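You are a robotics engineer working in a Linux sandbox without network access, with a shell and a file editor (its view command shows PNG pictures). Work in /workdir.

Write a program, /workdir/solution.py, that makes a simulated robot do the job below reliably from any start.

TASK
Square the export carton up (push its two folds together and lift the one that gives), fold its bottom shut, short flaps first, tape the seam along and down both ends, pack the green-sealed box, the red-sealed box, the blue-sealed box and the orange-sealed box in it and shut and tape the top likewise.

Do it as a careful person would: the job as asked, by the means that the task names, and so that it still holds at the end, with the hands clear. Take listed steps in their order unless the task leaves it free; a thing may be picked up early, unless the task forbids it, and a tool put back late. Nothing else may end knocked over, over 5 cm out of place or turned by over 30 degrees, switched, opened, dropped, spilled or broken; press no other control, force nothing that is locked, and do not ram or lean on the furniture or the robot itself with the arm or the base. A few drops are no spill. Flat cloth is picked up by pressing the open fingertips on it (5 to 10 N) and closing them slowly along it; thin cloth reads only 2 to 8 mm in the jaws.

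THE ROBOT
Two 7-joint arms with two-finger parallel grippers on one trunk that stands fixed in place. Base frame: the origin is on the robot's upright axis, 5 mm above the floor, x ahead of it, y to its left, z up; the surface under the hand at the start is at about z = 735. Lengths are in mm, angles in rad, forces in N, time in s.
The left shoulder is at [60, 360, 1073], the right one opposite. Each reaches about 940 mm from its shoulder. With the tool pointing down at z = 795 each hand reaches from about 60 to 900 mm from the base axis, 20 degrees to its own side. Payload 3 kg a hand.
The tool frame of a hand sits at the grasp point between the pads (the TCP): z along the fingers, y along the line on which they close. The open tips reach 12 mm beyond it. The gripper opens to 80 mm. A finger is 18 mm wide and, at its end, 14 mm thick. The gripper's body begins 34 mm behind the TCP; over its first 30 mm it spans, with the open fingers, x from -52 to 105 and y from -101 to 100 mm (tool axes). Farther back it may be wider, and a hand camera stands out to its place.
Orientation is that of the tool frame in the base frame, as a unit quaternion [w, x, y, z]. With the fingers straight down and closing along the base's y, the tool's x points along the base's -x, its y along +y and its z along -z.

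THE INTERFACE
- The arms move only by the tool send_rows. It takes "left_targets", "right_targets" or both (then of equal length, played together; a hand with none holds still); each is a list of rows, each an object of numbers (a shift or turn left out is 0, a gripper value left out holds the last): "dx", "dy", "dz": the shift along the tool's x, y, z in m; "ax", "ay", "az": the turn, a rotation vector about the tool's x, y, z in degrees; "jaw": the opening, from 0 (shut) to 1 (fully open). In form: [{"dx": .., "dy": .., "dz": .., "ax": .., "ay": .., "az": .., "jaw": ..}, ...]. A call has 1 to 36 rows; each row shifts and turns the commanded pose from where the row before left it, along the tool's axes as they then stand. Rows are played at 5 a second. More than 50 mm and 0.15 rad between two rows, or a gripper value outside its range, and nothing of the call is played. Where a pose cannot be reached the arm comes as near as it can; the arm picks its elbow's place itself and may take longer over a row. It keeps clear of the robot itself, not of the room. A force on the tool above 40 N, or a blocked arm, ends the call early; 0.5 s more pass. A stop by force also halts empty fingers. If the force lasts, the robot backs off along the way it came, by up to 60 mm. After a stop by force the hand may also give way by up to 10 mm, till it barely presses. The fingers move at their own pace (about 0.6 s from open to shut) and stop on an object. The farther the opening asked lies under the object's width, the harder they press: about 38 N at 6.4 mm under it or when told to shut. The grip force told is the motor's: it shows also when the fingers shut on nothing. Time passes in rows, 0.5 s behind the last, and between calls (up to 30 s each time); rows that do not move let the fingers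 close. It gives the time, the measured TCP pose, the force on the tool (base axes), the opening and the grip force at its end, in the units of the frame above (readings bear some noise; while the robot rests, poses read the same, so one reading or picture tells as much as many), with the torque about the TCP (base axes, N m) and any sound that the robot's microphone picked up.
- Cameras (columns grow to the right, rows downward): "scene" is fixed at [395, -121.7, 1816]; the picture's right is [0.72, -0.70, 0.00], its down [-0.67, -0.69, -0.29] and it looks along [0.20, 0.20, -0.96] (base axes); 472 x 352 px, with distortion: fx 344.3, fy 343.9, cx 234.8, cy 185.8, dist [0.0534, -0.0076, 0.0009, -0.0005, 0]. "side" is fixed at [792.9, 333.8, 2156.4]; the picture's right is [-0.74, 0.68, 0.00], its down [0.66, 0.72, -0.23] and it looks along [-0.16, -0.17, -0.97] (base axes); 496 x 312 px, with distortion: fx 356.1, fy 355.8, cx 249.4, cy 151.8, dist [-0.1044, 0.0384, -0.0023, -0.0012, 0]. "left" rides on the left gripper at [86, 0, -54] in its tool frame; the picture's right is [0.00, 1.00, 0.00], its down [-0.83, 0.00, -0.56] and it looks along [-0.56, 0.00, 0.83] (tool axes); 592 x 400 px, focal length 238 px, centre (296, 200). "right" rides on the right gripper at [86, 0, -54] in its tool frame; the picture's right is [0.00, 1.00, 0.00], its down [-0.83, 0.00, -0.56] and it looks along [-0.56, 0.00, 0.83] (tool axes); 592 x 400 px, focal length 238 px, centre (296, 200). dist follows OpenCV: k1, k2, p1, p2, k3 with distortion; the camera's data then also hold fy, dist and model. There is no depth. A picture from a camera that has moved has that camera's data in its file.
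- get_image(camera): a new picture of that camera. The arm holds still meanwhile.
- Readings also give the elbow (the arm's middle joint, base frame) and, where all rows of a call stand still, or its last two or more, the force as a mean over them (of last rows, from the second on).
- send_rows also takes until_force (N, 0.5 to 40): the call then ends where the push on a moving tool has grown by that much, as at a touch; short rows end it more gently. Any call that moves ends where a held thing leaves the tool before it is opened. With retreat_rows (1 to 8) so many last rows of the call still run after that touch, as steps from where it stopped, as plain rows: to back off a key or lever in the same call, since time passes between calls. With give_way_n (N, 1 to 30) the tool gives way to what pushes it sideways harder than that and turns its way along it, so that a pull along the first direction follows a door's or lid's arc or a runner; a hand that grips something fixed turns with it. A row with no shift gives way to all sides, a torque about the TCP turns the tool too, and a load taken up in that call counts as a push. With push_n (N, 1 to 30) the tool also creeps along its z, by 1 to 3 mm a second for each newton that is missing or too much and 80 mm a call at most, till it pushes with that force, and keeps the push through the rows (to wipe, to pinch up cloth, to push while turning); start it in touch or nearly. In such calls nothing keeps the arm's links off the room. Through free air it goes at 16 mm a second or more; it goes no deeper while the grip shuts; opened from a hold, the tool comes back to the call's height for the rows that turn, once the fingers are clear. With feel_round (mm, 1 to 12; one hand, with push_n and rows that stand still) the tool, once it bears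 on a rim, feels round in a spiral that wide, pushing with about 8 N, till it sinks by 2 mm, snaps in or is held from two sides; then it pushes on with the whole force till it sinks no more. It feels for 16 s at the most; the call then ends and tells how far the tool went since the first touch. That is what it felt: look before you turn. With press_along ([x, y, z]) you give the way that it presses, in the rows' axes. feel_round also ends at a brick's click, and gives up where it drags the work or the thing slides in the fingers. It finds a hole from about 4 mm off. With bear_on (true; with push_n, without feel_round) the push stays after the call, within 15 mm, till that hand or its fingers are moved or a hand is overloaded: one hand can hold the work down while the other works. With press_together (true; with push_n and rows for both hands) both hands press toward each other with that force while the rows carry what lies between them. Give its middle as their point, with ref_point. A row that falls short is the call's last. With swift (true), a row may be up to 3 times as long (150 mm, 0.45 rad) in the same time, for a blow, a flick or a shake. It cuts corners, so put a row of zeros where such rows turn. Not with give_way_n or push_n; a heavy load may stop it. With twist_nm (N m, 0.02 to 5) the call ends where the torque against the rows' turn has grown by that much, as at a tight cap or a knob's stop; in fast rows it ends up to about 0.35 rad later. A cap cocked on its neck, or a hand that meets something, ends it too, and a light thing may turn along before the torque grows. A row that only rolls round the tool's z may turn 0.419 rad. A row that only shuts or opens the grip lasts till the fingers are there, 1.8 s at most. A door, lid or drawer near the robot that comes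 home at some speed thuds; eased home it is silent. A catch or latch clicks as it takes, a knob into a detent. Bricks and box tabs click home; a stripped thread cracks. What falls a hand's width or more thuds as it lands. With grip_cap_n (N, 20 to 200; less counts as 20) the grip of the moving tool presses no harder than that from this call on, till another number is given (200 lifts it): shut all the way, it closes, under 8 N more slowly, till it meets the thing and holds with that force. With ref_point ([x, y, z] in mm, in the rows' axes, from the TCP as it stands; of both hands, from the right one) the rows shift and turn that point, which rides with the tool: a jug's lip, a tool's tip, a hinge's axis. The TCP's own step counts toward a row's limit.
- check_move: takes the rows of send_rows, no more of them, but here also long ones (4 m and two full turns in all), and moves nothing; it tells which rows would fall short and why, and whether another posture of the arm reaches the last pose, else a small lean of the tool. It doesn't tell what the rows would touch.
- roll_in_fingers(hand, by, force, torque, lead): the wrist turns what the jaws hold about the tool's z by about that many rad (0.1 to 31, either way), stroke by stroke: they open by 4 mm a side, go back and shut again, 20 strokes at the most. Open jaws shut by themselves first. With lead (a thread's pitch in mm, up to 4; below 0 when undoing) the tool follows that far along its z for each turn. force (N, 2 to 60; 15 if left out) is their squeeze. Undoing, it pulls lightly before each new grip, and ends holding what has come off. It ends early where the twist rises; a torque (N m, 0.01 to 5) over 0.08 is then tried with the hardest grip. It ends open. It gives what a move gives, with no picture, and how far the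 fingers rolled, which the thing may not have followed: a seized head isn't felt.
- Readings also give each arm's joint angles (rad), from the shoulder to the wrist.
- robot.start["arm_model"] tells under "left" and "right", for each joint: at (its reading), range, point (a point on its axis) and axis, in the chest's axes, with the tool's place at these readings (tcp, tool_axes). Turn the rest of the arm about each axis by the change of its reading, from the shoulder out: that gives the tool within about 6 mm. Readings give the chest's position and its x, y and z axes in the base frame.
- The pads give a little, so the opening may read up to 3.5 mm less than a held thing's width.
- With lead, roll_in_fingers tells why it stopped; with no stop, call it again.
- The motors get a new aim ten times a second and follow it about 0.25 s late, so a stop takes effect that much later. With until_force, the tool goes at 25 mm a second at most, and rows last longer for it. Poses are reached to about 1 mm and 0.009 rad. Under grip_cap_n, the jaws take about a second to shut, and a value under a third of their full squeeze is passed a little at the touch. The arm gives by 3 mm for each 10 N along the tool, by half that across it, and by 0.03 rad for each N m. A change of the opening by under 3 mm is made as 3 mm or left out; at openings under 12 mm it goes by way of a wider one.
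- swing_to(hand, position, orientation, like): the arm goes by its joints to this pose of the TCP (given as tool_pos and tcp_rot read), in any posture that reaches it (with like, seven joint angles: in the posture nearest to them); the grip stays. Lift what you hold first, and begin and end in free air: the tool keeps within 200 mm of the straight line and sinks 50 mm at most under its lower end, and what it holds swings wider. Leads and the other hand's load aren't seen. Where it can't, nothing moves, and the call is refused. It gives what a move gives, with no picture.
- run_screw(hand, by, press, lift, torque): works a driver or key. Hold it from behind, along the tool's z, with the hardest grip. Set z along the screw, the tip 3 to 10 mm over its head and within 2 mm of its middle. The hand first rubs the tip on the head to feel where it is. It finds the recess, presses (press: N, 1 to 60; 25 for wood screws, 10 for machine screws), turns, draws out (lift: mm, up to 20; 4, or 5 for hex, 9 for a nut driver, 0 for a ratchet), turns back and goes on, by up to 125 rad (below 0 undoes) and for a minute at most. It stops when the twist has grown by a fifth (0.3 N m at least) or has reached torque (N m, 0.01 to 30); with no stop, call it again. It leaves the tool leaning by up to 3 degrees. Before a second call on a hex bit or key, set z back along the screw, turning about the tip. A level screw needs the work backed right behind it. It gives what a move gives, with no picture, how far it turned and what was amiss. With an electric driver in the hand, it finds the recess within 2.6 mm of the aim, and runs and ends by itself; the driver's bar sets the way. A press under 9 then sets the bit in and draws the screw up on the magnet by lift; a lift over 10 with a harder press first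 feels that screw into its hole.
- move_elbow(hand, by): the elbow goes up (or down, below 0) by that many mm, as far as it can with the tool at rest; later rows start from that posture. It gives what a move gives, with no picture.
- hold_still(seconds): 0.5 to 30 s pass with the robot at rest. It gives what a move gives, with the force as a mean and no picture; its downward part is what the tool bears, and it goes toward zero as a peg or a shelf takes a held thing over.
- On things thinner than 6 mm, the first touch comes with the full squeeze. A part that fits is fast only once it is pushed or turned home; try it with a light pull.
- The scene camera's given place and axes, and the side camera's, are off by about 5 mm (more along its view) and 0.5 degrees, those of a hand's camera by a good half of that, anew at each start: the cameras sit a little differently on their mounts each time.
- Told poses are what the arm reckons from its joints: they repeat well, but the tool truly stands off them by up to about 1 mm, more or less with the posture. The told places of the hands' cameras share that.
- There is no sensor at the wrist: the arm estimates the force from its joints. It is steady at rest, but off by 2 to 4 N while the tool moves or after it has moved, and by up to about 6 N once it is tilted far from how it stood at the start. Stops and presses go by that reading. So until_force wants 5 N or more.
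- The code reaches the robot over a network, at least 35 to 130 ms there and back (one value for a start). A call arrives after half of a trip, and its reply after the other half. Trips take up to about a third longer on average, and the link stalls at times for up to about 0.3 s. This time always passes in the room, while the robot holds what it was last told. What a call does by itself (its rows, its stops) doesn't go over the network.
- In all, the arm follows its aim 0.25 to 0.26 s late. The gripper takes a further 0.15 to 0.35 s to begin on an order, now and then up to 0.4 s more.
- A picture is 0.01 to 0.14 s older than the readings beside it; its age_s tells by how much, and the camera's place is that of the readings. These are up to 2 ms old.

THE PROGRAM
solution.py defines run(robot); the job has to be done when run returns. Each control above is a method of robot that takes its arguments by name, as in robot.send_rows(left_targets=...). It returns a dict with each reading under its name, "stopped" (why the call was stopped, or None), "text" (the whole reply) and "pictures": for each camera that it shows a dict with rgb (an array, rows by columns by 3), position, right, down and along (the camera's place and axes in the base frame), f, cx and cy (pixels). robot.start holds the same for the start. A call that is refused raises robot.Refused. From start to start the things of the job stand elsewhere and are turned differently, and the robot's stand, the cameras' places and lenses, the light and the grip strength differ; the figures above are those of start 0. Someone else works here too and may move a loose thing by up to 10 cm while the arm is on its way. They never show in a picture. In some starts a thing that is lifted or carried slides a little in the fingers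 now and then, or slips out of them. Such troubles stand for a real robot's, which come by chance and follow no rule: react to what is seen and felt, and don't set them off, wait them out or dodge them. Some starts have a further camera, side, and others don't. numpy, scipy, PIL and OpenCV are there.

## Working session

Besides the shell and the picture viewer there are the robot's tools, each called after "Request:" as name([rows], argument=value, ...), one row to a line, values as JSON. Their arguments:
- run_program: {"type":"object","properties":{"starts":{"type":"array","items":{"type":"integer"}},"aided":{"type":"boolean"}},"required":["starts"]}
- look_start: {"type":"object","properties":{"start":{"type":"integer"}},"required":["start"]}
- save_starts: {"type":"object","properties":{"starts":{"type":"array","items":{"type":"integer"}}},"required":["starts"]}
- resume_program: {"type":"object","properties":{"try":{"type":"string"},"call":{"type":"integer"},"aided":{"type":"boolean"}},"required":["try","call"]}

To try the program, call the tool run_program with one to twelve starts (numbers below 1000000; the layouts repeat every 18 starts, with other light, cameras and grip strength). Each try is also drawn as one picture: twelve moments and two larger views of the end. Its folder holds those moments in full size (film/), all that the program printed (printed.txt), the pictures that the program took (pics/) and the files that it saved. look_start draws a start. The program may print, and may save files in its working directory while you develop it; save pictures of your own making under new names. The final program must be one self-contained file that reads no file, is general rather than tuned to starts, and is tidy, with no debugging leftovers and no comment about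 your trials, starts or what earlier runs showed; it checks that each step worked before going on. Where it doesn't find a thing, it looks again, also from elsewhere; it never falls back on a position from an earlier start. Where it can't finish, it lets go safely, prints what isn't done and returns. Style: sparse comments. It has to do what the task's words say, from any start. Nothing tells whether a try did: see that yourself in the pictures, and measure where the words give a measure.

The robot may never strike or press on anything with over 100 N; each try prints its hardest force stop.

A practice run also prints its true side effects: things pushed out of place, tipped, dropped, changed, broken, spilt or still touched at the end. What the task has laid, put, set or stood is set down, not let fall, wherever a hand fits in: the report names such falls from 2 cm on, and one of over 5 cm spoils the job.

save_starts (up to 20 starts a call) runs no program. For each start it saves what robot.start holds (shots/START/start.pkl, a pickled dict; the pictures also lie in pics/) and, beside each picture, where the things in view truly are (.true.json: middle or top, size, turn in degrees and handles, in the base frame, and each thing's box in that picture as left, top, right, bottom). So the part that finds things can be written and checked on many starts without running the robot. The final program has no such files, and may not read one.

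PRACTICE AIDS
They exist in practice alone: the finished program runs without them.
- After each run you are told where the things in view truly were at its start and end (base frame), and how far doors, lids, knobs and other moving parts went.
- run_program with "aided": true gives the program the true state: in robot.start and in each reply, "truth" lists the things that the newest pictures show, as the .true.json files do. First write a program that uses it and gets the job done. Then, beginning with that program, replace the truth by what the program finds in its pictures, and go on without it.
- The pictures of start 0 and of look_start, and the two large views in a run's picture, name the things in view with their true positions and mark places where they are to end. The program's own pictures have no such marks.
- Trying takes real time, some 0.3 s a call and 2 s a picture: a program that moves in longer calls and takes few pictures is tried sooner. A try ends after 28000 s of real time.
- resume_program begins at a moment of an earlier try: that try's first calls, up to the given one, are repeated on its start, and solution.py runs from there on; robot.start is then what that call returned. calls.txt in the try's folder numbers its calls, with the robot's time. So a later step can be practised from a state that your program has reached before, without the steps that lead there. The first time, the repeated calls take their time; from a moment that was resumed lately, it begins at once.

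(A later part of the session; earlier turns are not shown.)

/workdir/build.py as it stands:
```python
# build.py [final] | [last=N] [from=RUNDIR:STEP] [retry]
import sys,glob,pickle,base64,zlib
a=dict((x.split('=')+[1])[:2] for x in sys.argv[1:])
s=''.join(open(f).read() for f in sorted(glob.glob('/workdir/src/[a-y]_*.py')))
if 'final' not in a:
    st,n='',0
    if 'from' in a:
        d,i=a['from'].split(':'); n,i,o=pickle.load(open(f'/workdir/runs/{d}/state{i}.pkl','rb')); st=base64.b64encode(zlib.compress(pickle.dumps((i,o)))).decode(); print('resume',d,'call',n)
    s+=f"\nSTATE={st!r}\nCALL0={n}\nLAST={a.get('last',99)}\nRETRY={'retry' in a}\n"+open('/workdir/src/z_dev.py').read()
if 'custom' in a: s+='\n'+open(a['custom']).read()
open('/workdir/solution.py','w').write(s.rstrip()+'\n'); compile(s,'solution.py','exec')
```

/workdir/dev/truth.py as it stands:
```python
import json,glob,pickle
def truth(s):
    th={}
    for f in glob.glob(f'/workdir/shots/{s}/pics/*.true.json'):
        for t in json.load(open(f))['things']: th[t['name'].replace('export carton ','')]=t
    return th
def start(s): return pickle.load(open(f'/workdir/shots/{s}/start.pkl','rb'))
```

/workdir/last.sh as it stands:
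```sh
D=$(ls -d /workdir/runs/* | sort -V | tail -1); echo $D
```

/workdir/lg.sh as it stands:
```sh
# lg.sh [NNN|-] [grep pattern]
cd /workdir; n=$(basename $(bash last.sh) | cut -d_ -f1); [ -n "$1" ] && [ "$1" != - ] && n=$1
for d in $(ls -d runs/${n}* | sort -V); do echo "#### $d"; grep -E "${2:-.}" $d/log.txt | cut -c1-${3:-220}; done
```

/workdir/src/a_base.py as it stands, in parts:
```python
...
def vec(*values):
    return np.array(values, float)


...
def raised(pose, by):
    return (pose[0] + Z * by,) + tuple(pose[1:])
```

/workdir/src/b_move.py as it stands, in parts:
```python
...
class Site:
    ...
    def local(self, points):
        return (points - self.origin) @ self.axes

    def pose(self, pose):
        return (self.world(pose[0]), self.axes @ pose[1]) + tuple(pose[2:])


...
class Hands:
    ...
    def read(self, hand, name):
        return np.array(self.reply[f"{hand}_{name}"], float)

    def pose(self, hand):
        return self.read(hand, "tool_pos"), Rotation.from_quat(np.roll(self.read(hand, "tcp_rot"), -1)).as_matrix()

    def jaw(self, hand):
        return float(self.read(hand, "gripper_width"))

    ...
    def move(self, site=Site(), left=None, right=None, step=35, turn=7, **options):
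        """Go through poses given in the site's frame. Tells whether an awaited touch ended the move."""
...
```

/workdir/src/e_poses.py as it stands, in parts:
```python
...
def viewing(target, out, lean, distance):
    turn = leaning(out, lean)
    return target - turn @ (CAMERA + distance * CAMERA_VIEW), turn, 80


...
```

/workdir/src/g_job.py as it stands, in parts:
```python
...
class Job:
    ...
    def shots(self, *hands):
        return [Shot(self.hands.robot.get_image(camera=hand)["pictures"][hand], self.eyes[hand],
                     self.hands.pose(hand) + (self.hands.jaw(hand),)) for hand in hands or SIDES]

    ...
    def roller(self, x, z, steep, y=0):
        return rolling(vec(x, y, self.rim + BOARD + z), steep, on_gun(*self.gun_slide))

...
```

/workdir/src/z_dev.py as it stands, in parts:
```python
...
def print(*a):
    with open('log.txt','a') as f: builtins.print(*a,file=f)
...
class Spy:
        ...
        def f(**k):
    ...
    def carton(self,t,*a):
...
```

Request:
resume_program(try="073_start3", call=207, aided=true)

```text
start 3: the program ran to its end; ended at 468 s after 15 calls; force stops 0; side effects: ship front bottom is still touched; ship gun is still touched; picture: runs/076_start3/film.png
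truly, at the start (base frame, mm): green-sealed box middle [678.0, -236.0, 815.0], turned -39.0 degrees; export carton inside top [626.0, 270.0, 827.0], turned -102.0 degrees; red-sealed box middle [716.0, -192.0, 815.0], turned -39.0 degrees; blue-sealed box middle [751.0, -146.0, 815.0], turned -39.0 degrees; orange-sealed box middle [789.0, -102.0, 815.0], turned -39.0 degrees; export carton front bottom flap middle [583.0, 279.0, 750.0], turned to 0.0 degrees (shut 90.0, open 0.0); export carton left bottom flap middle [593.0, 308.0, 757.0], turned to 0.0 degrees (shut 90.0, open 0.0); export carton back bottom flap middle [551.0, 133.0, 759.0], turned to 0.0 degrees (shut 90.0, open 0.0); export carton right bottom flap middle [548.0, 103.0, 753.0], turned to -0.0 degrees (shut 90.0, open 0.0); export carton left wall middle [700.0, 285.0, 757.0], turned to 2.0 degrees (shut 90.0, open 0.0); export carton back wall middle [662.0, 109.0, 759.0], turned to 178.0 degrees (shut 90.0, open 0.0); export carton right wall middle [656.0, 79.0, 753.0], turned to 2.0 degrees (shut 90.0, open 0.0); ribbed foam stand middle [732.0, -169.0, 765.0], turned -39.0 degrees; red tape gun middle [629.0, 495.0, 777.0], turned 15.0 degrees
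truly, at the end (base frame, mm): export carton middle [497.0, -49.0, 900.0], turned -8.0 degrees; green-sealed box middle [678.0, -236.0, 815.0], turned -39.0 degrees; export carton inside top [507.0, 27.0, 969.0], turned -8.0 degrees; red-sealed box middle [716.0, -192.0, 815.0], turned -39.0 degrees; blue-sealed box middle [751.0, -146.0, 815.0], turned -39.0 degrees; orange-sealed box middle [789.0, -102.0, 815.0], turned -39.0 degrees; export carton front bottom flap middle [502.0, -11.0, 975.0], turned to 90.3 degrees (shut 90.0, open 0.0); red tape gun middle [719.0, 1.0, 1033.0], turned 171.0 degrees; export carton right bottom flap middle [577.0, 19.0, 972.0], turned to 90.0 degrees (shut 90.0, open 0.0); export carton left bottom flap middle [440.0, 36.0, 972.0], turned to 90.0 degrees (shut 90.0, open 0.0); export carton back bottom flap middle [515.0, 65.0, 975.0], turned to 90.3 degrees (shut 90.0, open 0.0); export carton right wall middle [614.0, 13.0, 900.0], turned to 88.8 degrees (shut 90.0, open 0.0); export carton left wall middle [403.0, 42.0, 900.0], turned to 88.8 degrees (shut 90.0, open 0.0); export carton back wall middle [520.0, 103.0, 900.0], turned to 91.2 degrees (shut 90.0, open 0.0); ribbed foam stand middle [732.0, -169.0, 765.0], turned -39.0 degrees; carton leaflet middle [1054.0, 240.0, 881.0], turned -82.0 degrees
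truly, parts that move: export carton front bottom flap turns from 90 (shut) to 0 (open) degrees: 0 at the start, 0 to 90.3 on the way, 90.3 at the end; export carton left bottom flap turns from 90 (shut) to 0 (open) degrees: 0 at the start, 0 to 90 on the way, 90 at the end; export carton back bottom flap turns from 90 (shut) to 0 (open) degrees: 0 at the start, 0 to 90.3 on the way, 90.3 at the end; export carton right bottom flap turns from 90 (shut) to 0 (open) degrees: -0 at the start, -0 to 90 on the way, 90 at the end; export carton left wall turns from 90 (shut) to 0 (open) degrees: 2 at the start, 2 to 88.8 on the way, 88.8 at the end; export carton back wall turns from 90 (shut) to 0 (open) degrees: 178 at the start, 91.2 to 178 on the way, 91.2 at the end; export carton right wall turns from 90 (shut) to 0 (open) degrees: 2 at the start, 2 to 88.8 on the way, 88.8 at the end
```

```bash
cd /workdir && bash lg.sh - . 200 | sed 's/WALL\[[^]]*\]//'
```

```text
#### runs/076_start3
off [-1.8 -1.2 -2.3]
  156 lay_tape l F[6 -1 -3] w22.1 T-0.66 c[-1 -3 1] yaw0  in[0 0 -1] gun[120 -1 -37] st42 
  157 lay_tape l F[6 0 -2] w22.1 T-0.66 c[-1 -3 1] yaw0  in[-1 0 -1] gun[120 -1 -55] st42 
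  158 lay_tape l F[8 0 -2] w22.3 T-0.82 c[-1 -3 1] yaw0  in[0 -1 0] gun[121 0 -58] st43  heard: snap, rip
  159 lay_tape l F[5 0 -5] w22.3 T-0.61 c[-1 -3 1] yaw0  in[1 -1 -1] gun[119 0 -49] st42 
  160 lay_tape l F[5 0 -4] w22.3 T-0.65 c[-1 -3 1] yaw0  in[0 0 -1] gun[119 0 -37] st43 
  161 lay_tape l F[6 0 -4] w22.3 T-0.67 c[-1 -3 1] yaw0  in[1 -1 -1] gun[119 0 -28] st43 
  162 lay_tape l F[6 0 -4] w22.3 T-0.68 c[-1 -3 1] yaw0  in[0 0 -1] gun[119 0 -18] st43 
  163 lay_tape l F[4 -1 -3] w22.3 T-0.74 c[-1 -3 1] yaw0  in[1 -1 0] gun[119 1 -11] st42 
  164 lay_tape l F[4 0 -2] w22.3 T-0.75 c[-1 -3 1] yaw0  in[0 -1 -1] gun[120 0 -17] st43 
  165 lay_tape l F[5 0 -2] w22.3 T-0.82 c[-1 -3 1] yaw0  in[0 -1 -1] gun[120 0 -28] st43 
  166 lay_tape l F[6 0 -3] w22.3 T-0.83 c[-1 -3 1] yaw0  in[0 -1 0] gun[120 0 -38] st43 
  167 lay_tape l F[5 1 -3] w22.3 T-0.74 c[-1 -3 1] yaw0  in[0 -1 -1] gun[120 0 -48] st43 
  168 lay_tape l F[5 0 -3] w22.3 T-0.66 c[-1 -3 1] yaw0  in[0 -1 0] gun[120 0 -58] st43 
  169 lay_tape l F[6 -1 -2] w22.3 T-0.66 c[-1 -3 1] yaw0  in[0 -1 -1] gun[120 0 -78] st43 
  170 lay_tape l F[2 1 -2] w22.3 T-0.30 c[-1 -3 1] yaw0  in[0 -1 -1] gun[141 0 -78] st43 
```

```bash
cd /workdir && grep -E "lay_tape" runs/069_start4/log.txt | sed 's/WALL\[[^]]*\]//; s/lay_tape//; s/ Q\[[^]]*\]//' | cut -c1-150 | sed -n '3,42p'; for r in 073_start3 073_start6 073_start7 069_start2; do echo $r; grep -E "lay_tape" runs/$r/log.txt | grep -E "gun\[-1[12][0-9] \S+ -" | sed 's/WALL\[[^]]*\]//; s/lay_tape//; s/ Q\[[^]]*\]//; s/ c\[.*gun/ gun/' | cut -c1-150 | head -5; done
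```

```text
  174  r F[1 0 12] w78.9 c[0 -4 2] yaw1  in[-1 0 -8] gun[-135 117 24] st90 
  175   l F[-2 2 -3] w22.0 T0.03 c[0 -4 2] yaw1  in[-1 0 -8] gun[-128 -7 -66] st97 
  176  l F[-6 3 -3] w22.0 T0.67 c[0 -4 2] yaw1  in[-1 0 -9] gun[-122 -9 -69] st97 
  177  l F[-6 3 -4] w22.1 T0.73 c[0 -4 2] yaw1  in[-2 1 -9] gun[-122 -9 -68] st96 
  178   l F[-4 2 -5] w22.3 T0.78 c[0 -4 2] yaw1  in[-1 1 -9] gun[-122 -8 -40] st96 
  179   l F[-4 2 -4] w22.3 T0.65 c[0 -4 2] yaw1  in[-1 1 -8] gun[-122 -8 -9] st95 
  180   l F[-2 1 -4] w22.0 T-0.07 c[0 -4 2] yaw1  in[-1 0 -9] gun[-103 -7 15] st97 
  181   l F[-2 1 -3] w22.0 T0.03 c[0 -4 2] yaw1  in[0 0 -8] gun[-101 -7 13] st95 
  182   l F[-2 1 -2] w22.0 T-0.03 c[0 -4 2] yaw1  in[0 0 -9] gun[-97 -8 12] st95 
  183  l F[-2 1 5] w22.0 T-0.11 c[0 -4 2] yaw1  in[-1 0 -8] gun[-95 -7 11] st94 
  184  l F[-2 1 7] w22.0 T-0.22 c[0 -5 2] yaw1  in[-1 0 -8] gun[-82 -7 11] st92 
  185  l F[-3 2 3] w22.0 T-0.10 c[0 -5 2] yaw1  in[0 0 -9] gun[-65 -9 11] st88 
  186  r F[-2 1 -1] w79.8 c[1 -6 2] yaw0 53 in[0 -1 -9] gun[-63 -8 11] st88 
  187  r F[1 0 16] w79.4 c[0 -5 2] yaw0 53 in[-1 0 -8] gun[-66 -8 12] st88 
  188  l F[-6 5 10] w22.2 T0.69 c[0 -5 2] yaw0 53 in[-1 1 -9] gun[-65 -8 11] st83 
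  189  l F[-4 3 2] w22.0 T0.01 c[1 -6 2] yaw0 50 in[-1 0 -5] gun[-31 -4 11] st80 
  190  l F[-3 1 5] w22.0 T0.33 c[0 -7 2] yaw0 50 in[-2 1 -4] gun[-12 -3 11] st73 
  191  l F[-2 1 6] w22.0 T0.30 c[0 -7 1] yaw0 50 in[-2 1 -5] gun[9 -3 11] st66 
  192  l F[-1 2 4] w22.0 T0.41 c[0 -7 1] yaw0 50 in[-1 1 -4] gun[31 -4 11] st60 
  193  l F[-2 -1 3] w22.0 T0.41 c[0 -7 1] yaw0 50 in[-1 1 -5] gun[52 -4 11] st53 
  194  l F[-2 1 3] w22.0 T0.61 c[0 -7 1] yaw0 50 in[-2 0 -4] gun[75 -4 11] st47 
  195  l F[-2 0 3] w22.1 T0.68 c[0 -7 1] yaw0 50 in[-2 1 -4] gun[96 -4 11] st40 
  196  l F[2 -1 4] w22.2 T0.24 c[0 -7 1] yaw0 50 in[-2 1 -4] gun[108 -3 9] st41 
  197  l F[-1 0 3] w22.1 T0.52 c[0 -7 1] yaw0 50 in[-1 0 -4] gun[109 -4 8] st41 
  198  l F[0 -1 0] w21.9 T0.04 c[0 -7 1] yaw0 50 in[-1 0 -4] gun[116 -4 5] st42 
  199  l F[3 -3 5] w22.0 T0.09 c[0 -7 1] yaw0 50 in[-1 0 -5] gun[116 -4 4] st42 
  200  l F[0 0 -3] w22.1 T-0.33 c[0 -7 1] yaw0 50 in[-1 0 -4] gun[121 -3 -3] st43  heard: rip
  201  l F[-1 -1 -3] w22.1 T-0.30 c[0 -7 1] yaw0 50 in[-1 0 -5] gun[120 -4 -3] st42 
  202  l F[-2 0 -3] w22.1 T-0.24 c[0 -7 1] yaw0 50 in[-2 0 -5] gun[120 -4 -6] st41 
  203  l F[1 -2 -3] w22.2 T-0.67 c[0 -7 1] yaw0 50 in[-1 0 -5] gun[121 -5 -12] st42 
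  204  l F[1 -2 -2] w22.2 T-0.59 c[0 -7 1] yaw0 50 in[-1 -1 -5] gun[121 -4 -29] st43 
  205  l F[1 -1 -3] w22.4 T-0.56 c[0 -6 2] yaw0 50 in[0 0 -4] gun[120 -4 -50] st43 
  206  l F[2 -2 -4] w22.4 T-0.44 c[-2 -5 2] yaw0 50 in[-1 -1 -4] gun[118 -3 -75] st43 
  207  l F[-1 1 -4] w22.4 T-0.17 c[-2 -5 2] yaw0 50 in[0 -1 -5] gun[165 -3 -68] st51 
  208  l F[-2 -1 -4] w22.1 T0.11 r F[-1 0 1] w79.8 c[-36 -10 2] yaw7 50 53 87 87 in[-1 0 -4] gun[0 122 23] st90  heard: snap
  209  l F[-1 -1 -3] w22.0 T0.02 c[-36 -10 2] yaw7 50 53 87 87 in[0 0 -5] gun[-133 121 22] st90 
  211  r F[0 0 0] w79.8 c[-12 -3 2] yaw1 50 53 87 87 in[-1 0 -5] gun[-95 144 22] st89 
  212  r F[-1 1 14] w78.9 c[-11 -6 2] yaw1  in[-1 0 -4] gun[-96 145 22] st89 
  213  l F[-4 1 1] w23.0 T-0.00 c[-11 -7 2] yaw2 87 88 in[-16 -3 9]  stopped in row 10 (left hand): the force on the tool passed its limit at 40 N (th
073_start3
  180  l F[-2 1 -2] w22.1 T0.64 gun[-123 0 -70] st97  heard: rip
  181  l F[-1 0 -3] w22.3 T0.80 gun[-121 -1 -68] st96 
  182  l F[-2 1 -4] w22.5 T0.85 gun[-122 0 -41] st95 
  183  l F[-1 1 -4] w22.7 T0.86 gun[-121 0 -11] st95  heard: rip, rip
  403  l F[-2 0 -3] w22.1 T0.72 gun[-122 -1 -69] st97  heard: rip
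073_start6
  192  l F[2 2 -3] w22.1 T-0.00 gun[-129 0 -68] st97 
  193  l F[-2 3 -3] w22.1 T0.86 gun[-121 0 -70] st97  heard: rip
  194  l F[-3 2 -5] w22.1 T0.75 gun[-121 1 -68] st97 
  195  l F[-2 1 -6] w22.1 T0.71 gun[-120 1 -41] st97 
  196  l F[-3 2 -3] w22.1 T0.82 gun[-120 1 -9] st97  heard: rip, rip
073_start7
  202  l F[0 0 -6] w22.0 T0.16 gun[-129 0 -68] st97 
  203  l F[-5 2 -5] w22.0 T0.84 gun[-121 0 -70] st97  heard: rip
  204  l F[-5 2 -6] w22.0 T0.90 gun[-121 0 -69] st97 
  205  l F[-5 1 -6] w22.0 T0.76 gun[-121 -1 -41] st97  heard: rip
  206  l F[-6 1 -6] w22.0 T0.75 gun[-120 1 -9] st96  heard: rip
069_start2
  173  l F[2 -1 -11] w22.1 T-0.11 gun[-127 0 -69] st97 
  174  l F[-3 -1 -10] w22.1 T0.64 gun[-119 0 -70] st98  heard: rip
  175  l F[-3 -1 -10] w22.1 T0.91 gun[-121 0 -69] st97 
  176  l F[-3 0 -12] w22.1 T0.73 gun[-120 1 -40] st98  heard: rip
  177  l F[-1 -1 -11] w22.1 T0.74 gun[-121 1 -8] st97  heard: rip
```

```bash
cd /workdir && cat > dev/c2.py <<'E'
CART=(509.8,30.6,-8.0)
def custom(job):
    h=job.hands; h.loaded.add('left'); job.carton[:3]=CART
    S=job.site; p=S.local(h.aim['left'][0]); off=p-job.roller(-65,11,88)[0]; print('off',off,'grip',h.reply['left_grip_force'])
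    def go(*track,step=4):
        job.move(left=[(job.roller(*t)[0]+off,job.roller(*t)[1]) for t in track],step=step,turn=3)
    def probe(f,n):
        for i in range(n):
            h.heard=''; go(f(i)); P,R=h.pose('left'); A,B=h.aim['left']
            print('#',np.round(f(i),1),'F',h.read('left','force')@S.axes,'T %.2f'%(h.read('left','torque')@S.axes[:,1]),'d',(P-A)@S.axes,'r %.2f'%np.degrees(Rotation.from_matrix(R@B.T).as_rotvec()@S.axes[:,1]),h.jaw('left'),h.heard)
            if h.heard: break
    h.move(right=raised(h.aim['right'],-5),step=3)
    go((-65,20,88),(-5,19,80),(-5,17,80)); probe(lambda i:(-5,16.5-i*.5,80),16)
    go((-5,20,80),(55,19,50),(55,17,50)); probe(lambda i:(55,16.5-i*.7,50),20)
    go((55,22,50),(135,20,20),(130,-15,10),(127,-15,10)); probe(lambda i:(126-i*.7,-15,10),22)
    go((130,-15,10),(130,-72,42),(127,-72,42)); probe(lambda i:(126-i,-72,42),22)
E
python3 build.py from=073_start3:9 custom=dev/c2.py
```

```text
resume 073_start3 call 155
```

Request:
resume_program(try="073_start3", call=191)

```text
start 3: the program ran to its end; ended at 440 s after 11 calls; force stops 0; side effects: ship front bottom is still touched; ship gun is still touched; picture: runs/077_start3/film.png
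truly, at the start (base frame, mm): green-sealed box middle [678.0, -236.0, 815.0], turned -39.0 degrees; export carton inside top [626.0, 270.0, 827.0], turned -102.0 degrees; red-sealed box middle [716.0, -192.0, 815.0], turned -39.0 degrees; blue-sealed box middle [751.0, -146.0, 815.0], turned -39.0 degrees; orange-sealed box middle [789.0, -102.0, 815.0], turned -39.0 degrees; export carton front bottom flap middle [583.0, 279.0, 750.0], turned to 0.0 degrees (shut 90.0, open 0.0); export carton left bottom flap middle [593.0, 308.0, 757.0], turned to 0.0 degrees (shut 90.0, open 0.0); export carton back bottom flap middle [551.0, 133.0, 759.0], turned to 0.0 degrees (shut 90.0, open 0.0); export carton right bottom flap middle [548.0, 103.0, 753.0], turned to -0.0 degrees (shut 90.0, open 0.0); export carton left wall middle [700.0, 285.0, 757.0], turned to 2.0 degrees (shut 90.0, open 0.0); export carton back wall middle [662.0, 109.0, 759.0], turned to 178.0 degrees (shut 90.0, open 0.0); export carton right wall middle [656.0, 79.0, 753.0], turned to 2.0 degrees (shut 90.0, open 0.0); ribbed foam stand middle [732.0, -169.0, 765.0], turned -39.0 degrees; red tape gun middle [629.0, 495.0, 777.0], turned 15.0 degrees
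truly, at the end (base frame, mm): export carton middle [497.0, -49.0, 900.0], turned -8.0 degrees; green-sealed box middle [678.0, -236.0, 815.0], turned -39.0 degrees; export carton inside top [507.0, 27.0, 969.0], turned -8.0 degrees; red-sealed box middle [716.0, -192.0, 815.0], turned -39.0 degrees; blue-sealed box middle [751.0, -146.0, 815.0], turned -39.0 degrees; orange-sealed box middle [789.0, -102.0, 815.0], turned -39.0 degrees; export carton front bottom flap middle [502.0, -11.0, 975.0], turned to 90.3 degrees (shut 90.0, open 0.0); red tape gun middle [722.0, -2.0, 1098.0], turned 173.0 degrees; export carton right bottom flap middle [577.0, 18.0, 971.0], turned to 90.0 degrees (shut 90.0, open 0.0); export carton left bottom flap middle [440.0, 36.0, 971.0], turned to 90.0 degrees (shut 90.0, open 0.0); export carton back bottom flap middle [515.0, 65.0, 975.0], turned to 90.3 degrees (shut 90.0, open 0.0); export carton right wall middle [614.0, 12.0, 900.0], turned to 88.8 degrees (shut 90.0, open 0.0); export carton left wall middle [403.0, 42.0, 900.0], turned to 88.8 degrees (shut 90.0, open 0.0); export carton back wall middle [520.0, 103.0, 900.0], turned to 91.2 degrees (shut 90.0, open 0.0); export carton right top flap middle [614.0, 12.0, 790.0], turned to 0.1 degrees (shut 90.0, open 0.0); export carton back top flap middle [520.0, 102.0, 786.0], turned to 0.7 degrees (shut 90.0, open 0.0)
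truly, parts that move: export carton front bottom flap turns from 90 (shut) to 0 (open) degrees: 0 at the start, 0 to 90.3 on the way, 90.3 at the end; export carton left bottom flap turns from 90 (shut) to 0 (open) degrees: 0 at the start, 0 to 90 on the way, 90 at the end; export carton back bottom flap turns from 90 (shut) to 0 (open) degrees: 0 at the start, 0 to 90.3 on the way, 90.3 at the end; export carton right bottom flap turns from 90 (shut) to 0 (open) degrees: -0 at the start, -0 to 90 on the way, 90 at the end; export carton left wall turns from 90 (shut) to 0 (open) degrees: 2 at the start, 2 to 88.8 on the way, 88.8 at the end; export carton back wall turns from 90 (shut) to 0 (open) degrees: 178 at the start, 91.2 to 178 on the way, 91.2 at the end; export carton right wall turns from 90 (shut) to 0 (open) degrees: 2 at the start, 2 to 88.8 on the way, 88.8 at the end; export carton right top flap turns from 90 (shut) to 0 (open) degrees: 0.1 at the start, 0.1 to 0.1 on the way, 0.1 at the end
```

```bash
cd /workdir && bash lg.sh - '^#|off|rror' 200
```

```text
#### runs/077_start3
off [-0.4  0.6 -3.3] grip 27.8
# [-5.  16.5 80. ] F [ 2.4  0.5 -2.7] T -0.20 d [ 0.2 -0.7 -2.3] r 0.58 22.1 
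# [-5. 16. 80.] F [ 2.3  0.5 -3. ] T -0.12 d [ 0.6 -0.7 -3.2] r 0.58 22.1 
# [-5.  15.5 80. ] F [ 2.3  0.4 -2.8] T -0.12 d [ 0.3 -0.8 -3.2] r 0.58 22.1 
# [-5. 15. 80.] F [ 2.4  0.3 -2.8] T -0.14 d [ 0.2 -0.9 -2.6] r 0.58 22.1 
# [-5.  14.5 80. ] F [ 2.3  1.1 -1.3] T -0.20 d [ 0.3 -0.5 -2.8] r 0.47 22.1  snap, rip
# [55.  16.5 50. ] F [ 2.8  0.8 -1.6] T -0.22 d [-0.  -1.3 -5.4] r 0.27 22.1  rip
    job.move(left=[(job.roller(*t)[0]+off,job.roller(*t)[1]) for t in track],step=step,turn=3)
```

```bash
cd /workdir && tail -14 runs/077_start3/log.txt | cut -c1-300; ls runs/073_start3/pics | grep png | sed -n '40,50p' | tr '\n' ' '; python3 crop.py 2>&1 | tail -1; cat crop.py
```

```text
    ~~^^^^^^^^^^^^^^^^^^^^^^^^^^^^^^^^^^^^^^^^^^^^^^^^^^
  File "solution.py", line 1529, in go
    job.move(left=[(job.roller(*t)[0]+off,job.roller(*t)[1]) for t in track],step=step,turn=3)
    ~~~~~~~~^^^^^^^^^^^^^^^^^^^^^^^^^^^^^^^^^^^^^^^^^^^^^^^^^^^^^^^^^^^^^^^^^^^^^^^^^^^^^^^^^^
  File "solution.py", line 809, in move
    return self.hands.move(self.site, **ways)
           ~~~~~~~~~~~~~~~^^^^^^^^^^^^^^^^^^^
  File "solution.py", line 221, in move
    self.check_arrival(paths)
    ~~~~~~~~~~~~~~~~~~^^^^^^^
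  File "solution.py", line 240, in check_arrival
    raise Trouble(f"the {hand} hand fell short of its pose")
<run_path>.Trouble: the left hand fell short of its pose

192_left.png 193_right.png 196_left.png 198_left.png 203_left.png 205_left.png 209_right.png 210_left.png 252_left.png 263_left.png 264_right.png IndexError: list index out of range
import sys
from PIL import Image
# crop.py out cols scale file:x0,y0,x1,y1 ...
out,cols,sc=sys.argv[1],int(sys.argv[2]),float(sys.argv[3])
ims=[]
for a in sys.argv[4:]:
    f,_,c=a.partition(':'); i=Image.open(f).convert('RGB')
    if c: i=i.crop(tuple(map(int,c.split(','))))
    ims.append(i.point(lambda v:255*(v/255)**.7).resize((int(i.width*sc),int(i.height*sc)),Image.LANCZOS))
w=max(i.width for i in ims);h=max(i.height for i in ims)
M=Image.new('RGB',(w*cols,h*((len(ims)+cols-1)//cols)))
for k,i in enumerate(ims): M.paste(i,((k%cols)*w,(k//cols)*h))
M.save(out)
```

```bash
cd /workdir && cat > dev/c2.py <<'E'
CART=(509.8,30.6,-8.0)
def custom(job):
    h=job.hands; h.loaded.add('left'); job.carton[:3]=CART; h.check_arrival=lambda *a:0
    S=job.site; off=0*X
    p=job.roller(-65,8.5,88); h.aim['left']=S.pose(p)
    def go(*track,step=4):
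        job.move(left=[(job.roller(*t)[0]+off,job.roller(*t)[1]) for t in track],step=step,turn=3)
    def probe(f,n):
        for i in range(n):
            h.heard=''; go(f(i)); P,R=h.pose('left'); A,B=h.aim['left']
            print('#',np.round(f(i),1),'F',h.read('left','force')@S.axes,'T %.2f'%(h.read('left','torque')@S.axes[:,1]),'d',(P-A)@S.axes,'r %.2f'%np.degrees(Rotation.from_matrix(R@B.T).as_rotvec()@S.axes[:,1]),h.jaw('left'),h.heard)
            if h.heard: break
        job.shots('right')
    h.move(right=raised(h.aim['right'],30),step=10)
    job.move(right=viewing(vec(135,0,job.rim-20),-Y,52,190),step=15)
    go((-65,20,88),(20,20,60),(20,10,60),(20,22,60),(80,22,50),(80,10,50),step=6); job.shots('right')
    go((80,22,50),(135,20,42),(130,-50,42),step=6); probe(lambda i:(125-i,-50,42),14)
    go((130,-50,42),(135,22,42),(80,22,50),(80,10,50),(80,22,50),(135,22,30),(130,-50,25),step=6); probe(lambda i:(125-i,-50,25),14)
    go((130,-50,25),(135,22,42),(80,22,50),(80,10,50),(80,22,50),(135,22,30),(130,-50,10),step=6); probe(lambda i:(125-i,-50,10),14)
E
python3 build.py from=073_start3:9 custom=dev/c2.py
```

```text
resume 073_start3 call 155
```

Request:
resume_program(try="073_start3", call=191)

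```text
start 3: the program ran to its end; ended at 496 s after 56 calls; force stops 0; side effects: ship gun is still touched; picture: runs/078_start3/film.png
truly, at the start (base frame, mm): green-sealed box middle [678.0, -236.0, 815.0], turned -39.0 degrees; export carton inside top [626.0, 270.0, 827.0], turned -102.0 degrees; red-sealed box middle [716.0, -192.0, 815.0], turned -39.0 degrees; blue-sealed box middle [751.0, -146.0, 815.0], turned -39.0 degrees; orange-sealed box middle [789.0, -102.0, 815.0], turned -39.0 degrees; export carton front bottom flap middle [583.0, 279.0, 750.0], turned to 0.0 degrees (shut 90.0, open 0.0); export carton left bottom flap middle [593.0, 308.0, 757.0], turned to 0.0 degrees (shut 90.0, open 0.0); export carton back bottom flap middle [551.0, 133.0, 759.0], turned to 0.0 degrees (shut 90.0, open 0.0); export carton right bottom flap middle [548.0, 103.0, 753.0], turned to -0.0 degrees (shut 90.0, open 0.0); export carton left wall middle [700.0, 285.0, 757.0], turned to 2.0 degrees (shut 90.0, open 0.0); export carton back wall middle [662.0, 109.0, 759.0], turned to 178.0 degrees (shut 90.0, open 0.0); export carton right wall middle [656.0, 79.0, 753.0], turned to 2.0 degrees (shut 90.0, open 0.0); ribbed foam stand middle [732.0, -169.0, 765.0], turned -39.0 degrees; red tape gun middle [629.0, 495.0, 777.0], turned 15.0 degrees
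truly, at the end (base frame, mm): export carton middle [491.0, -46.0, 900.0], turned -7.0 degrees; green-sealed box middle [678.0, -236.0, 815.0], turned -39.0 degrees; export carton inside top [500.0, 30.0, 969.0], turned -7.0 degrees; red-sealed box middle [716.0, -192.0, 815.0], turned -39.0 degrees; blue-sealed box middle [751.0, -146.0, 815.0], turned -39.0 degrees; orange-sealed box middle [789.0, -102.0, 815.0], turned -39.0 degrees; red tape gun middle [702.0, 2.0, 1150.0], turned 173.0 degrees; export carton right bottom flap middle [570.0, 22.0, 972.0], turned to 90.0 degrees (shut 90.0, open 0.0); export carton right wall middle [607.0, 17.0, 900.0], turned to 88.8 degrees (shut 90.0, open 0.0); export carton front bottom flap middle [495.0, -9.0, 975.0], turned to 90.3 degrees (shut 90.0, open 0.0); export carton back bottom flap middle [507.0, 68.0, 975.0], turned to 90.3 degrees (shut 90.0, open 0.0); export carton right top flap middle [607.0, 17.0, 790.0], turned to 0.1 degrees (shut 90.0, open 0.0); export carton left bottom flap middle [433.0, 37.0, 972.0], turned to 90.0 degrees (shut 90.0, open 0.0); export carton back wall middle [512.0, 106.0, 900.0], turned to 91.2 degrees (shut 90.0, open 0.0); ribbed foam stand middle [732.0, -169.0, 765.0], turned -39.0 degrees; export carton left wall middle [395.0, 42.0, 900.0], turned to 88.8 degrees (shut 90.0, open 0.0)
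truly, parts that move: export carton front bottom flap turns from 90 (shut) to 0 (open) degrees: 0 at the start, 0 to 90.3 on the way, 90.3 at the end; export carton left bottom flap turns from 90 (shut) to 0 (open) degrees: 0 at the start, 0 to 90 on the way, 90 at the end; export carton back bottom flap turns from 90 (shut) to 0 (open) degrees: 0 at the start, 0 to 90.3 on the way, 90.3 at the end; export carton right bottom flap turns from 90 (shut) to 0 (open) degrees: -0 at the start, -0 to 90 on the way, 90 at the end; export carton left wall turns from 90 (shut) to 0 (open) degrees: 2 at the start, 2 to 88.8 on the way, 88.8 at the end; export carton back wall turns from 90 (shut) to 0 (open) degrees: 178 at the start, 91.2 to 178 on the way, 91.2 at the end; export carton right wall turns from 90 (shut) to 0 (open) degrees: 2 at the start, 2 to 88.8 on the way, 88.8 at the end; export carton right top flap turns from 90 (shut) to 0 (open) degrees: 0.1 at the start, 0.1 to 0.1 on the way, 0.1 at the end
```

```bash
cd /workdir && bash lg.sh - '^#|off|rror|Trouble' 200; d=$(bash last.sh); python3 crop.py v/a.png 2 1.8 $(for f in $(ls $d/pics/*right.png | tail -4); do echo $f:96,60,496,360; done)
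```

```text
#### runs/078_start3
# [125 -50  42] F [ 4.4  0.2 -2.8] T -0.23 d [ 0.3  0.3 -4.3] r 0.24 22.1 
# [124 -50  42] F [ 2.9  1.3 -3.6] T -0.20 d [ 0.3  0.1 -3.3] r 0.24 22.1 
# [123 -50  42] F [ 3.7  0.4 -2.4] T -0.24 d [ 0.3  0.7 -3.8] r 0.24 22.1 
# [122 -50  42] F [ 4.   0.3 -2.1] T -0.22 d [ 0.8  0.1 -3.1] r 0.24 22.1 
# [121 -50  42] F [ 4.6  0.5 -2.8] T -0.22 d [ 0.8  0.6 -3.2] r 0.24 22.1 
# [120 -50  42] F [ 3.   1.3 -3. ] T -0.26 d [ 0.6  0.2 -3.5] r 0.24 22.1 
# [119 -50  42] F [ 2.9  0.4 -3.7] T -0.21 d [ 0.3  0.1 -3.2] r 0.09 22.1 
# [118 -50  42] F [ 4.7  0.1 -3.6] T -0.23 d [ 0.2  0.6 -3.2] r 0.18 22.1 
# [117 -50  42] F [ 4.2  0.9 -2.8] T -0.26 d [ 0.6  0.1 -4.1] r 0.18 22.1 
# [116 -50  42] F [ 3.8  0.6 -2.7] T -0.33 d [ 0.4  0.5 -3.6] r 0.09 22.1 
# [115 -50  42] F [ 3.7  1.  -3.3] T -0.33 d [ 0.8  0.1 -3.5] r 0.09 22.1 
# [114 -50  42] F [ 3.8  1.5 -3.9] T -0.32 d [ 0.5  0.6 -3.1] r 0.09 22.1 
# [113 -50  42] F [ 4.6  1.  -3.3] T -0.40 d [ 0.3  0.8 -3.4] r 0.11 22.1 
# [112 -50  42] F [ 4.2  1.  -3.7] T -0.38 d [ 0.3  0.2 -3. ] r 0.09 22.1 
# [125 -50  25] F [ 2.7 -0.3 -2.7] T -0.44 d [-21.3   0.3  86.5] r -7.98 22.1 
# [124 -50  25] F [ 2.8  0.6 -3.4] T -0.45 d [-21.5   0.7  86.4] r -7.83 22.1 
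# [123 -50  25] F [ 3.2  0.9 -3.2] T -0.47 d [-21.3  -0.3  85.3] r -7.83 22.1 
# [122 -50  25] F [ 2.8  0.5 -4.3] T -0.45 d [-21.    0.8  86.2] r -7.82 22.1 
# [121 -50  25] F [ 4.2  0.1 -3.5] T -0.43 d [-21.9   1.   85.4] r -7.92 22.1 
# [120 -50  25] F [ 4.2  0.2 -4.1] T -0.47 d [-21.3  -0.   85.7] r -7.92 22.1 
# [119 -50  25] F [ 3.3 -0.2 -3.3] T -0.48 d [-21.5   1.   86.2] r -7.92 22.1 
# [118 -50  25] F [ 2.9  0.4 -3.4] T -0.41 d [-21.1   0.4  85.4] r -7.81 22.1 
# [117 -50  25] F [ 3.2 -0.5 -2.4] T -0.46 d [-21.1   0.9  85.4] r -7.82 22.1 
# [116 -50  25] F [ 4.4  0.3 -2.9] T -0.41 d [-21.5   0.8  84.8] r -7.82 22.1 
# [115 -50  25] F [ 3.2  0.3 -3.2] T -0.39 d [-21.3   0.7  84.2] r -7.99 22.1 
# [114 -50  25] F [ 3.8  0.5 -3.1] T -0.36 d [-22.    0.6  83.8] r -7.83 22.1 
# [113 -50  25] F [ 3.4  0.8 -3.2] T -0.27 d [-22.2   1.3  84.7] r -7.92 22.1 
# [112 -50  25] F [ 4.3  0.4 -3.6] T -0.27 d [-21.6   0.6  84.1] r -7.83 22.1 
# [125 -50  10] F [ 3.9  0.4 -1.8] T -0.21 d [-48.4  -0.5 165.1] r -21.06 22.1 
# [124 -50  10] F [ 2.8  0.2 -2.5] T -0.19 d [-48.3   0.5 165.5] r -20.97 22.1 
# [123 -50  10] F [ 3.9  0.4 -2.9] T -0.21 d [-47.9  -0.4 164.8] r -20.97 22.1 
# [122 -50  10] F [ 2.6  0.8 -2.9] T -0.21 d [-48.1  -0.5 164.1] r -20.97 22.1 
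# [121 -50  10] F [ 2.3  1.4 -3.2] T -0.23 d [-48.2  -0.3 163.7] r -21.06 22.1 
# [120 -50  10] F [ 2.7  0.8 -2.6] T -0.18 d [-47.8  -0.6 163.9] r -21.06 22.1 
# [119 -50  10] F [ 3.1  0.1 -3.3] T -0.24 d [-47.9  -0.3 163.5] r -21.06 22.1 
# [118 -50  10] F [ 3.4  0.4 -3.3] T -0.23 d [-47.6  -0.8 163.4] r -20.90 22.1 
# [117 -50  10] F [ 4.3  0.7 -2. ] T -0.25 d [-47.6  -0.1 162.7] r -20.90 22.1 
# [116 -50  10] F [ 4.2  0.1 -2.7] T -0.24 d [-47.3  -0.7 163. ] r -20.90 22.1 
# [115 -50  10] F [ 3.   0.4 -3. ] T -0.30 d [-47.8  -0.3 162.7] r -21.06 22.1 
# [114 -50  10] F [ 3.   0.6 -2.5] T -0.27 d [-47.7  -1.1 161.2] r -20.97 22.1 
# [113 -50  10] F [ 3.5  0.2 -2.8] T -0.29 d [-47.5  -0.2 161.8] r -20.97 22.1 
# [112 -50  10] F [ 3.8  0.9 -2.1] T -0.27 d [-47.3  -0.5 161.1] r -20.97 22.1 
```

View /workdir/v/a.png

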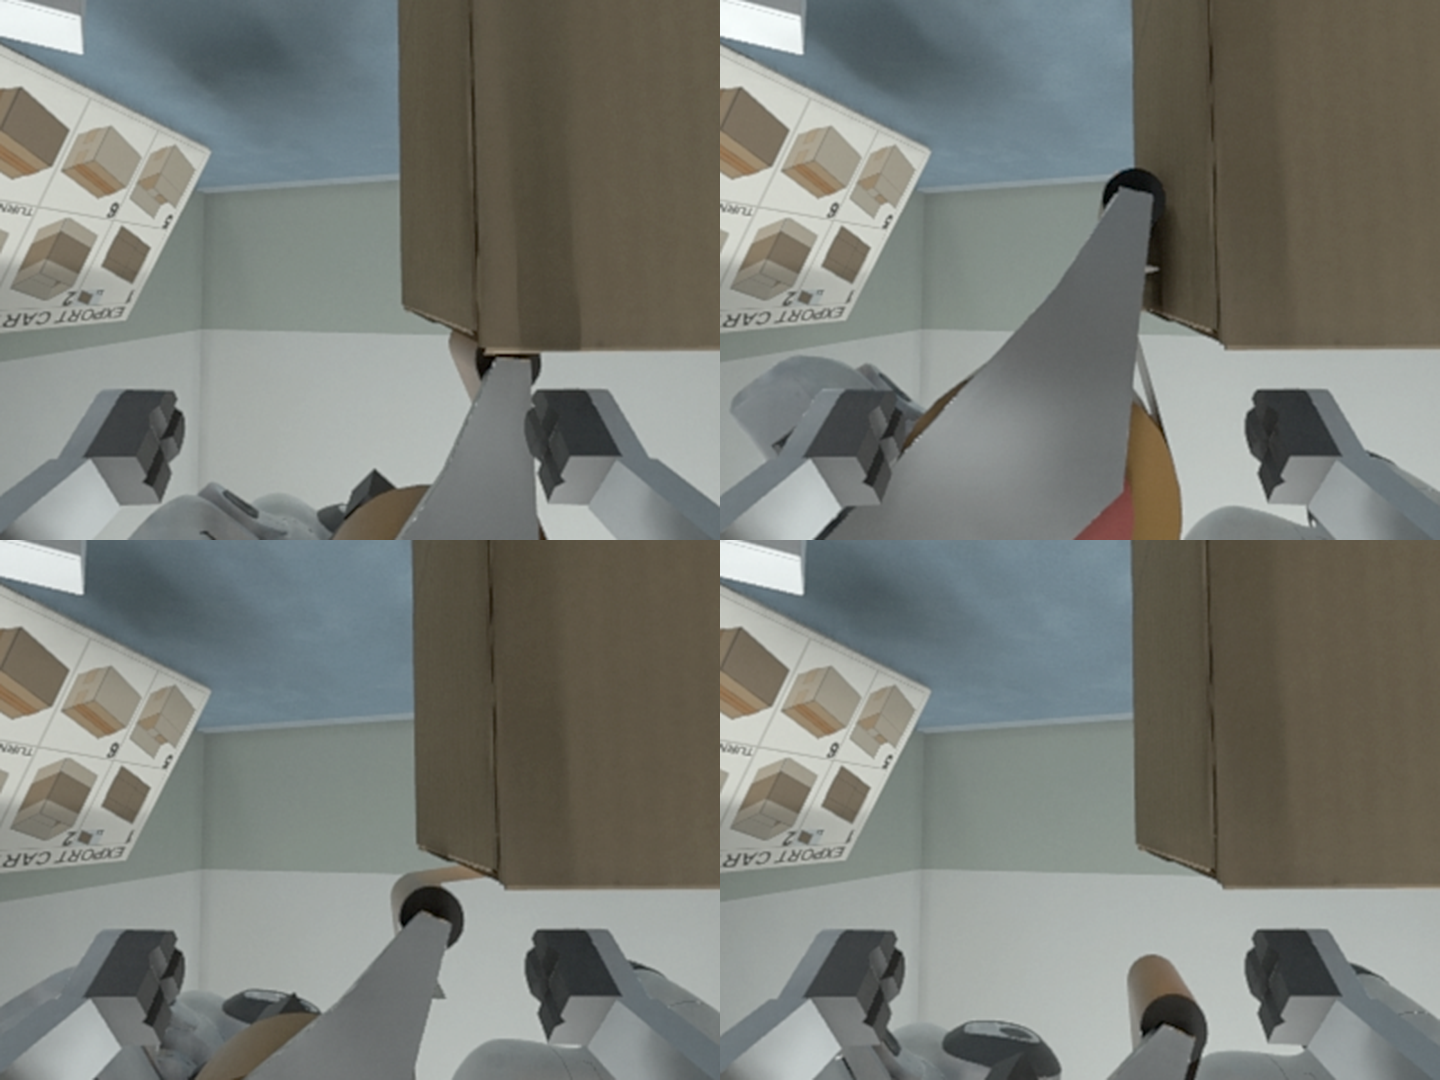

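```bash
cd /workdir && cut -c1-110 runs/078_start3/q.txt | sed -n '3,6p;20,25p;38,42p'; grep -v '^#' runs/078_start3/log.txt | grep -E "short|reach|limit" | cut -c1-330; grep lay_tape runs/073_start3/q.txt | cut -c1-100 | sed -n '1p;5p;8p;20p;30p;38,42p'; cat dev/k1.py | head -30
```

```text
158 send_rows  422.0 [4 12 12 105 74 83 -85][205 332 1364][591 19 1173] [19 15 -1 118 73 48 -117][213 -309 135
159 send_rows  426.2 [5 32 11 82 71 86 -71][293 323 1299][679 6 1148] [19 15 -1 118 73 48 -117][213 -309 1357]
161 send_rows  432.5 [6 56 12 54 68 90 -59][362 308 1185][751 -3 1072] [19 15 -1 118 73 48 -117][213 -309 1357
162 send_rows  433.5 [6 54 12 57 68 89 -60][359 310 1195][746 -2 1072] [19 15 -1 118 73 48 -117][213 -309 1357
177 send_rows  451.8 [3 36 15 76 69 87 -66][308 326 1283][695 4 1153] [19 15 -1 118 73 48 -117][213 -310 1357]
178 send_rows  455.4 [8 70 17 24 65 96 -36][378 292 1105][766 -5 1124] [19 15 -1 118 73 48 -117][213 -310 1357
179 send_rows  456.4 [6 62 17 37 65 94 -41][373 304 1149][762 -4 1124] [19 15 -1 118 73 48 -117][213 -310 1357
180 send_rows  457.2 [6 62 17 39 65 94 -42][372 305 1154][760 -4 1123] [19 15 -1 118 73 48 -117][213 -310 1357
181 send_rows  458.1 [6 61 17 40 65 94 -42][371 305 1156][760 -5 1122] [19 15 -1 118 73 48 -117][213 -310 1357
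182 send_rows  458.9 [6 61 17 41 65 93 -42][370 306 1160][759 -4 1123] [19 15 -1 118 73 48 -117][213 -310 1357
196 send_rows  484.0 [6 67 22 25 61 96 -31][376 293 1124][762 -4 1162] [19 15 -1 118 73 48 -117][212 -310 1358
197 send_rows  485.0 [4 60 23 38 61 93 -36][370 307 1163][757 -5 1160] [19 15 -1 118 73 48 -117][212 -310 1357
198 send_rows  485.8 [4 60 23 39 61 93 -37][369 309 1166][756 -4 1160] [19 15 -1 118 73 48 -117][212 -310 1357
199 send_rows  486.6 [3 59 23 40 61 93 -37][368 310 1169][755 -4 1159] [19 15 -1 118 73 48 -117][212 -310 1357
200 send_rows  487.4 [3 58 23 41 61 92 -37][367 311 1173][754 -4 1158] [19 15 -1 118 73 48 -117][212 -310 1357
  178  l F[4 0 -2] w22.1  left hand out of reach, approached as far as the arm can: row 14 (row 14: the arm is stretched; short by 6.0 mm and 0.017 rad)
  195  l F[3 0 -3] w22.1  left hand out of reach, approached as far as the arm can: row 31 (row 31: the arm is stretched; short by 6.0 mm and 0.017 rad)
  196  l F[4 0 -5] w22.1  left hand out of reach, approached as far as the arm can: row 2 (row 2: the arm is stretched; short by 7.0 mm and 0.017 rad)
173 swing_to lay_tape 378.4 [-2 -41 -1 151 70 94 -113][-82 358 1367][361 177 1221] [26 -16 0 128 12 
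179 send_rows lay_tape 387.7 [9 -34 17 163 94 73 -134][-52 353 1380][328 57 1087] [28 20 3 106 33 62
182 send_rows lay_tape 392.5 [8 -35 16 160 92 73 -131][-56 354 1378][340 55 1113] [28 20 3 106 33 62
194 send_rows lay_tape 419.4 [5 -2 12 122 78 79 -101][129 337 1391][518 29 1172] [28 1 5 137 76 34 -
204 send_rows lay_tape 441.4 [6 49 12 58 69 91 -58][349 312 1217][736 -2 1124] [28 0 5 137 76 34 -11
212 send_rows lay_tape 459.1 [-10 -15 10 129 73 92 -116][58 346 1399][494 159 1222] [17 -16 8 128 14
396 swing_to lay_tape 851.6 [0 -37 -1 158 74 89 -122][-63 362 1376][360 169 1150] [26 -11 0 135 13 5
397 send_rows lay_tape 852.4 [0 -36 -1 158 74 89 -122][-61 363 1376][360 169 1150] [26 -11 0 135 13 
400 send_rows lay_tape 854.7 [0 -36 -2 158 74 89 -122][-61 363 1376][360 169 1150] [27 20 4 104 32 6
401 send_rows lay_tape 857.5 [0 -36 -2 158 74 89 -122][-61 363 1376][360 169 1150] [27 26 5 107 34 5
import sys,time; sys.path.insert(0,'/workdir/dev')
from truth import start
for f in('a_base','b_move','e_poses'): exec(open(f'/workdir/src/{f}.py').read())
np.set_printoptions(precision=0,suppress=True,linewidth=220)
M={h:ArmModel(start(5),h) for h in SIDES}
def keyposes():
    K=[]
    for rim,n in((RIM_OVER,'b'),(RIM_UPRIGHT,'t')):
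        for h,k in SIDES.items():
            K+=[(n+'stv',h,station(k*Y,rim))]+[(n+f'in{a}',h,in_long_flap(rim,k,a)) for a in(0,-90)]+[(n+f'lo{a}',h,on_long_flap(rim,k,a)) for a in(-55,90)]+[(n+f'sh{a}',h,on_short_flap(rim,k,a,15*(a==0))) for a in((0,90,150) if n=='b' else (0,100))]+[(n+'shup',h,raised(on_short_flap(rim,k,0,15),50))]
        K+=[(n+'H1','right',holding_down(vec(55,0,rim),-45,30)),(n+'H2','right',holding_down(vec(0,-62,rim),-90,45))]+[(n+f'g{x},{z}','left',rolling(vec(x,0,rim+z),b)) for x,z,b in((-160,30,90),(-130,-70,92),(-104,7,92),(100,7,42),(115,-68,42),(150,-55,60))]
    for h,k in SIDES.items(): K+=[(f'flip{r},{z}',h,squeezing(k,vec(x,0,z),r,g)) for x,z,r,g in((0,280,0,50),(0,128,0,0),(30,300,0,0),(30,300,90,0),(30,300,180,0),(0,101,180,15),(0,300,180,50))]
    return K
if __name__=='__main__':
  K=keyposes()
  for c in((490,105),(490,190),(550,105),(550,190),(450,150),(520,260)):
    for yaw in(-25,-35,-45):
        s=Site(*c,yaw,740); r=[(M[h].posture(s.pose(p)),n,h) for n,h,p in K]; r.sort(key=lambda v:v[0][1])
        print(c,yaw,*[f'{h[0]}:{n}={q[1]:.0f}' for q,n,h in r[:9]])
  s=Site(490,105,-25,740)
  for n,h,p in K:
    q,e=M[h].posture(s.pose(p))
    if e<20 or 'flip' in n: print(n,h,np.degrees(q),round(e))
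```

```bash
cd /workdir && cat > dev/c2.py <<'E'
CART=(509.8,30.6,-8.0)
def custom(job):
    h=job.hands; h.loaded.add('left'); job.carton[:3]=CART; h.check_arrival=lambda *a:0
    S=job.site; h.aim['left']=S.pose(job.roller(115,-11,41))
    def lay_tape(*track,step=3):
        job.move(left=[job.roller(*t) for t in track],step=step,turn=2)
    for t in((117,-11,35),(117,-20,35),(117,-30,35),(117,-40,35),(118,-50,35),(118,-60,35),(119,-70,35),(119,-80,35),(119,-90,35),(135,-90,35)):
        lay_tape(t)
E
python3 build.py from=073_start3:9 custom=dev/c2.py
```

```text
resume 073_start3 call 155
```

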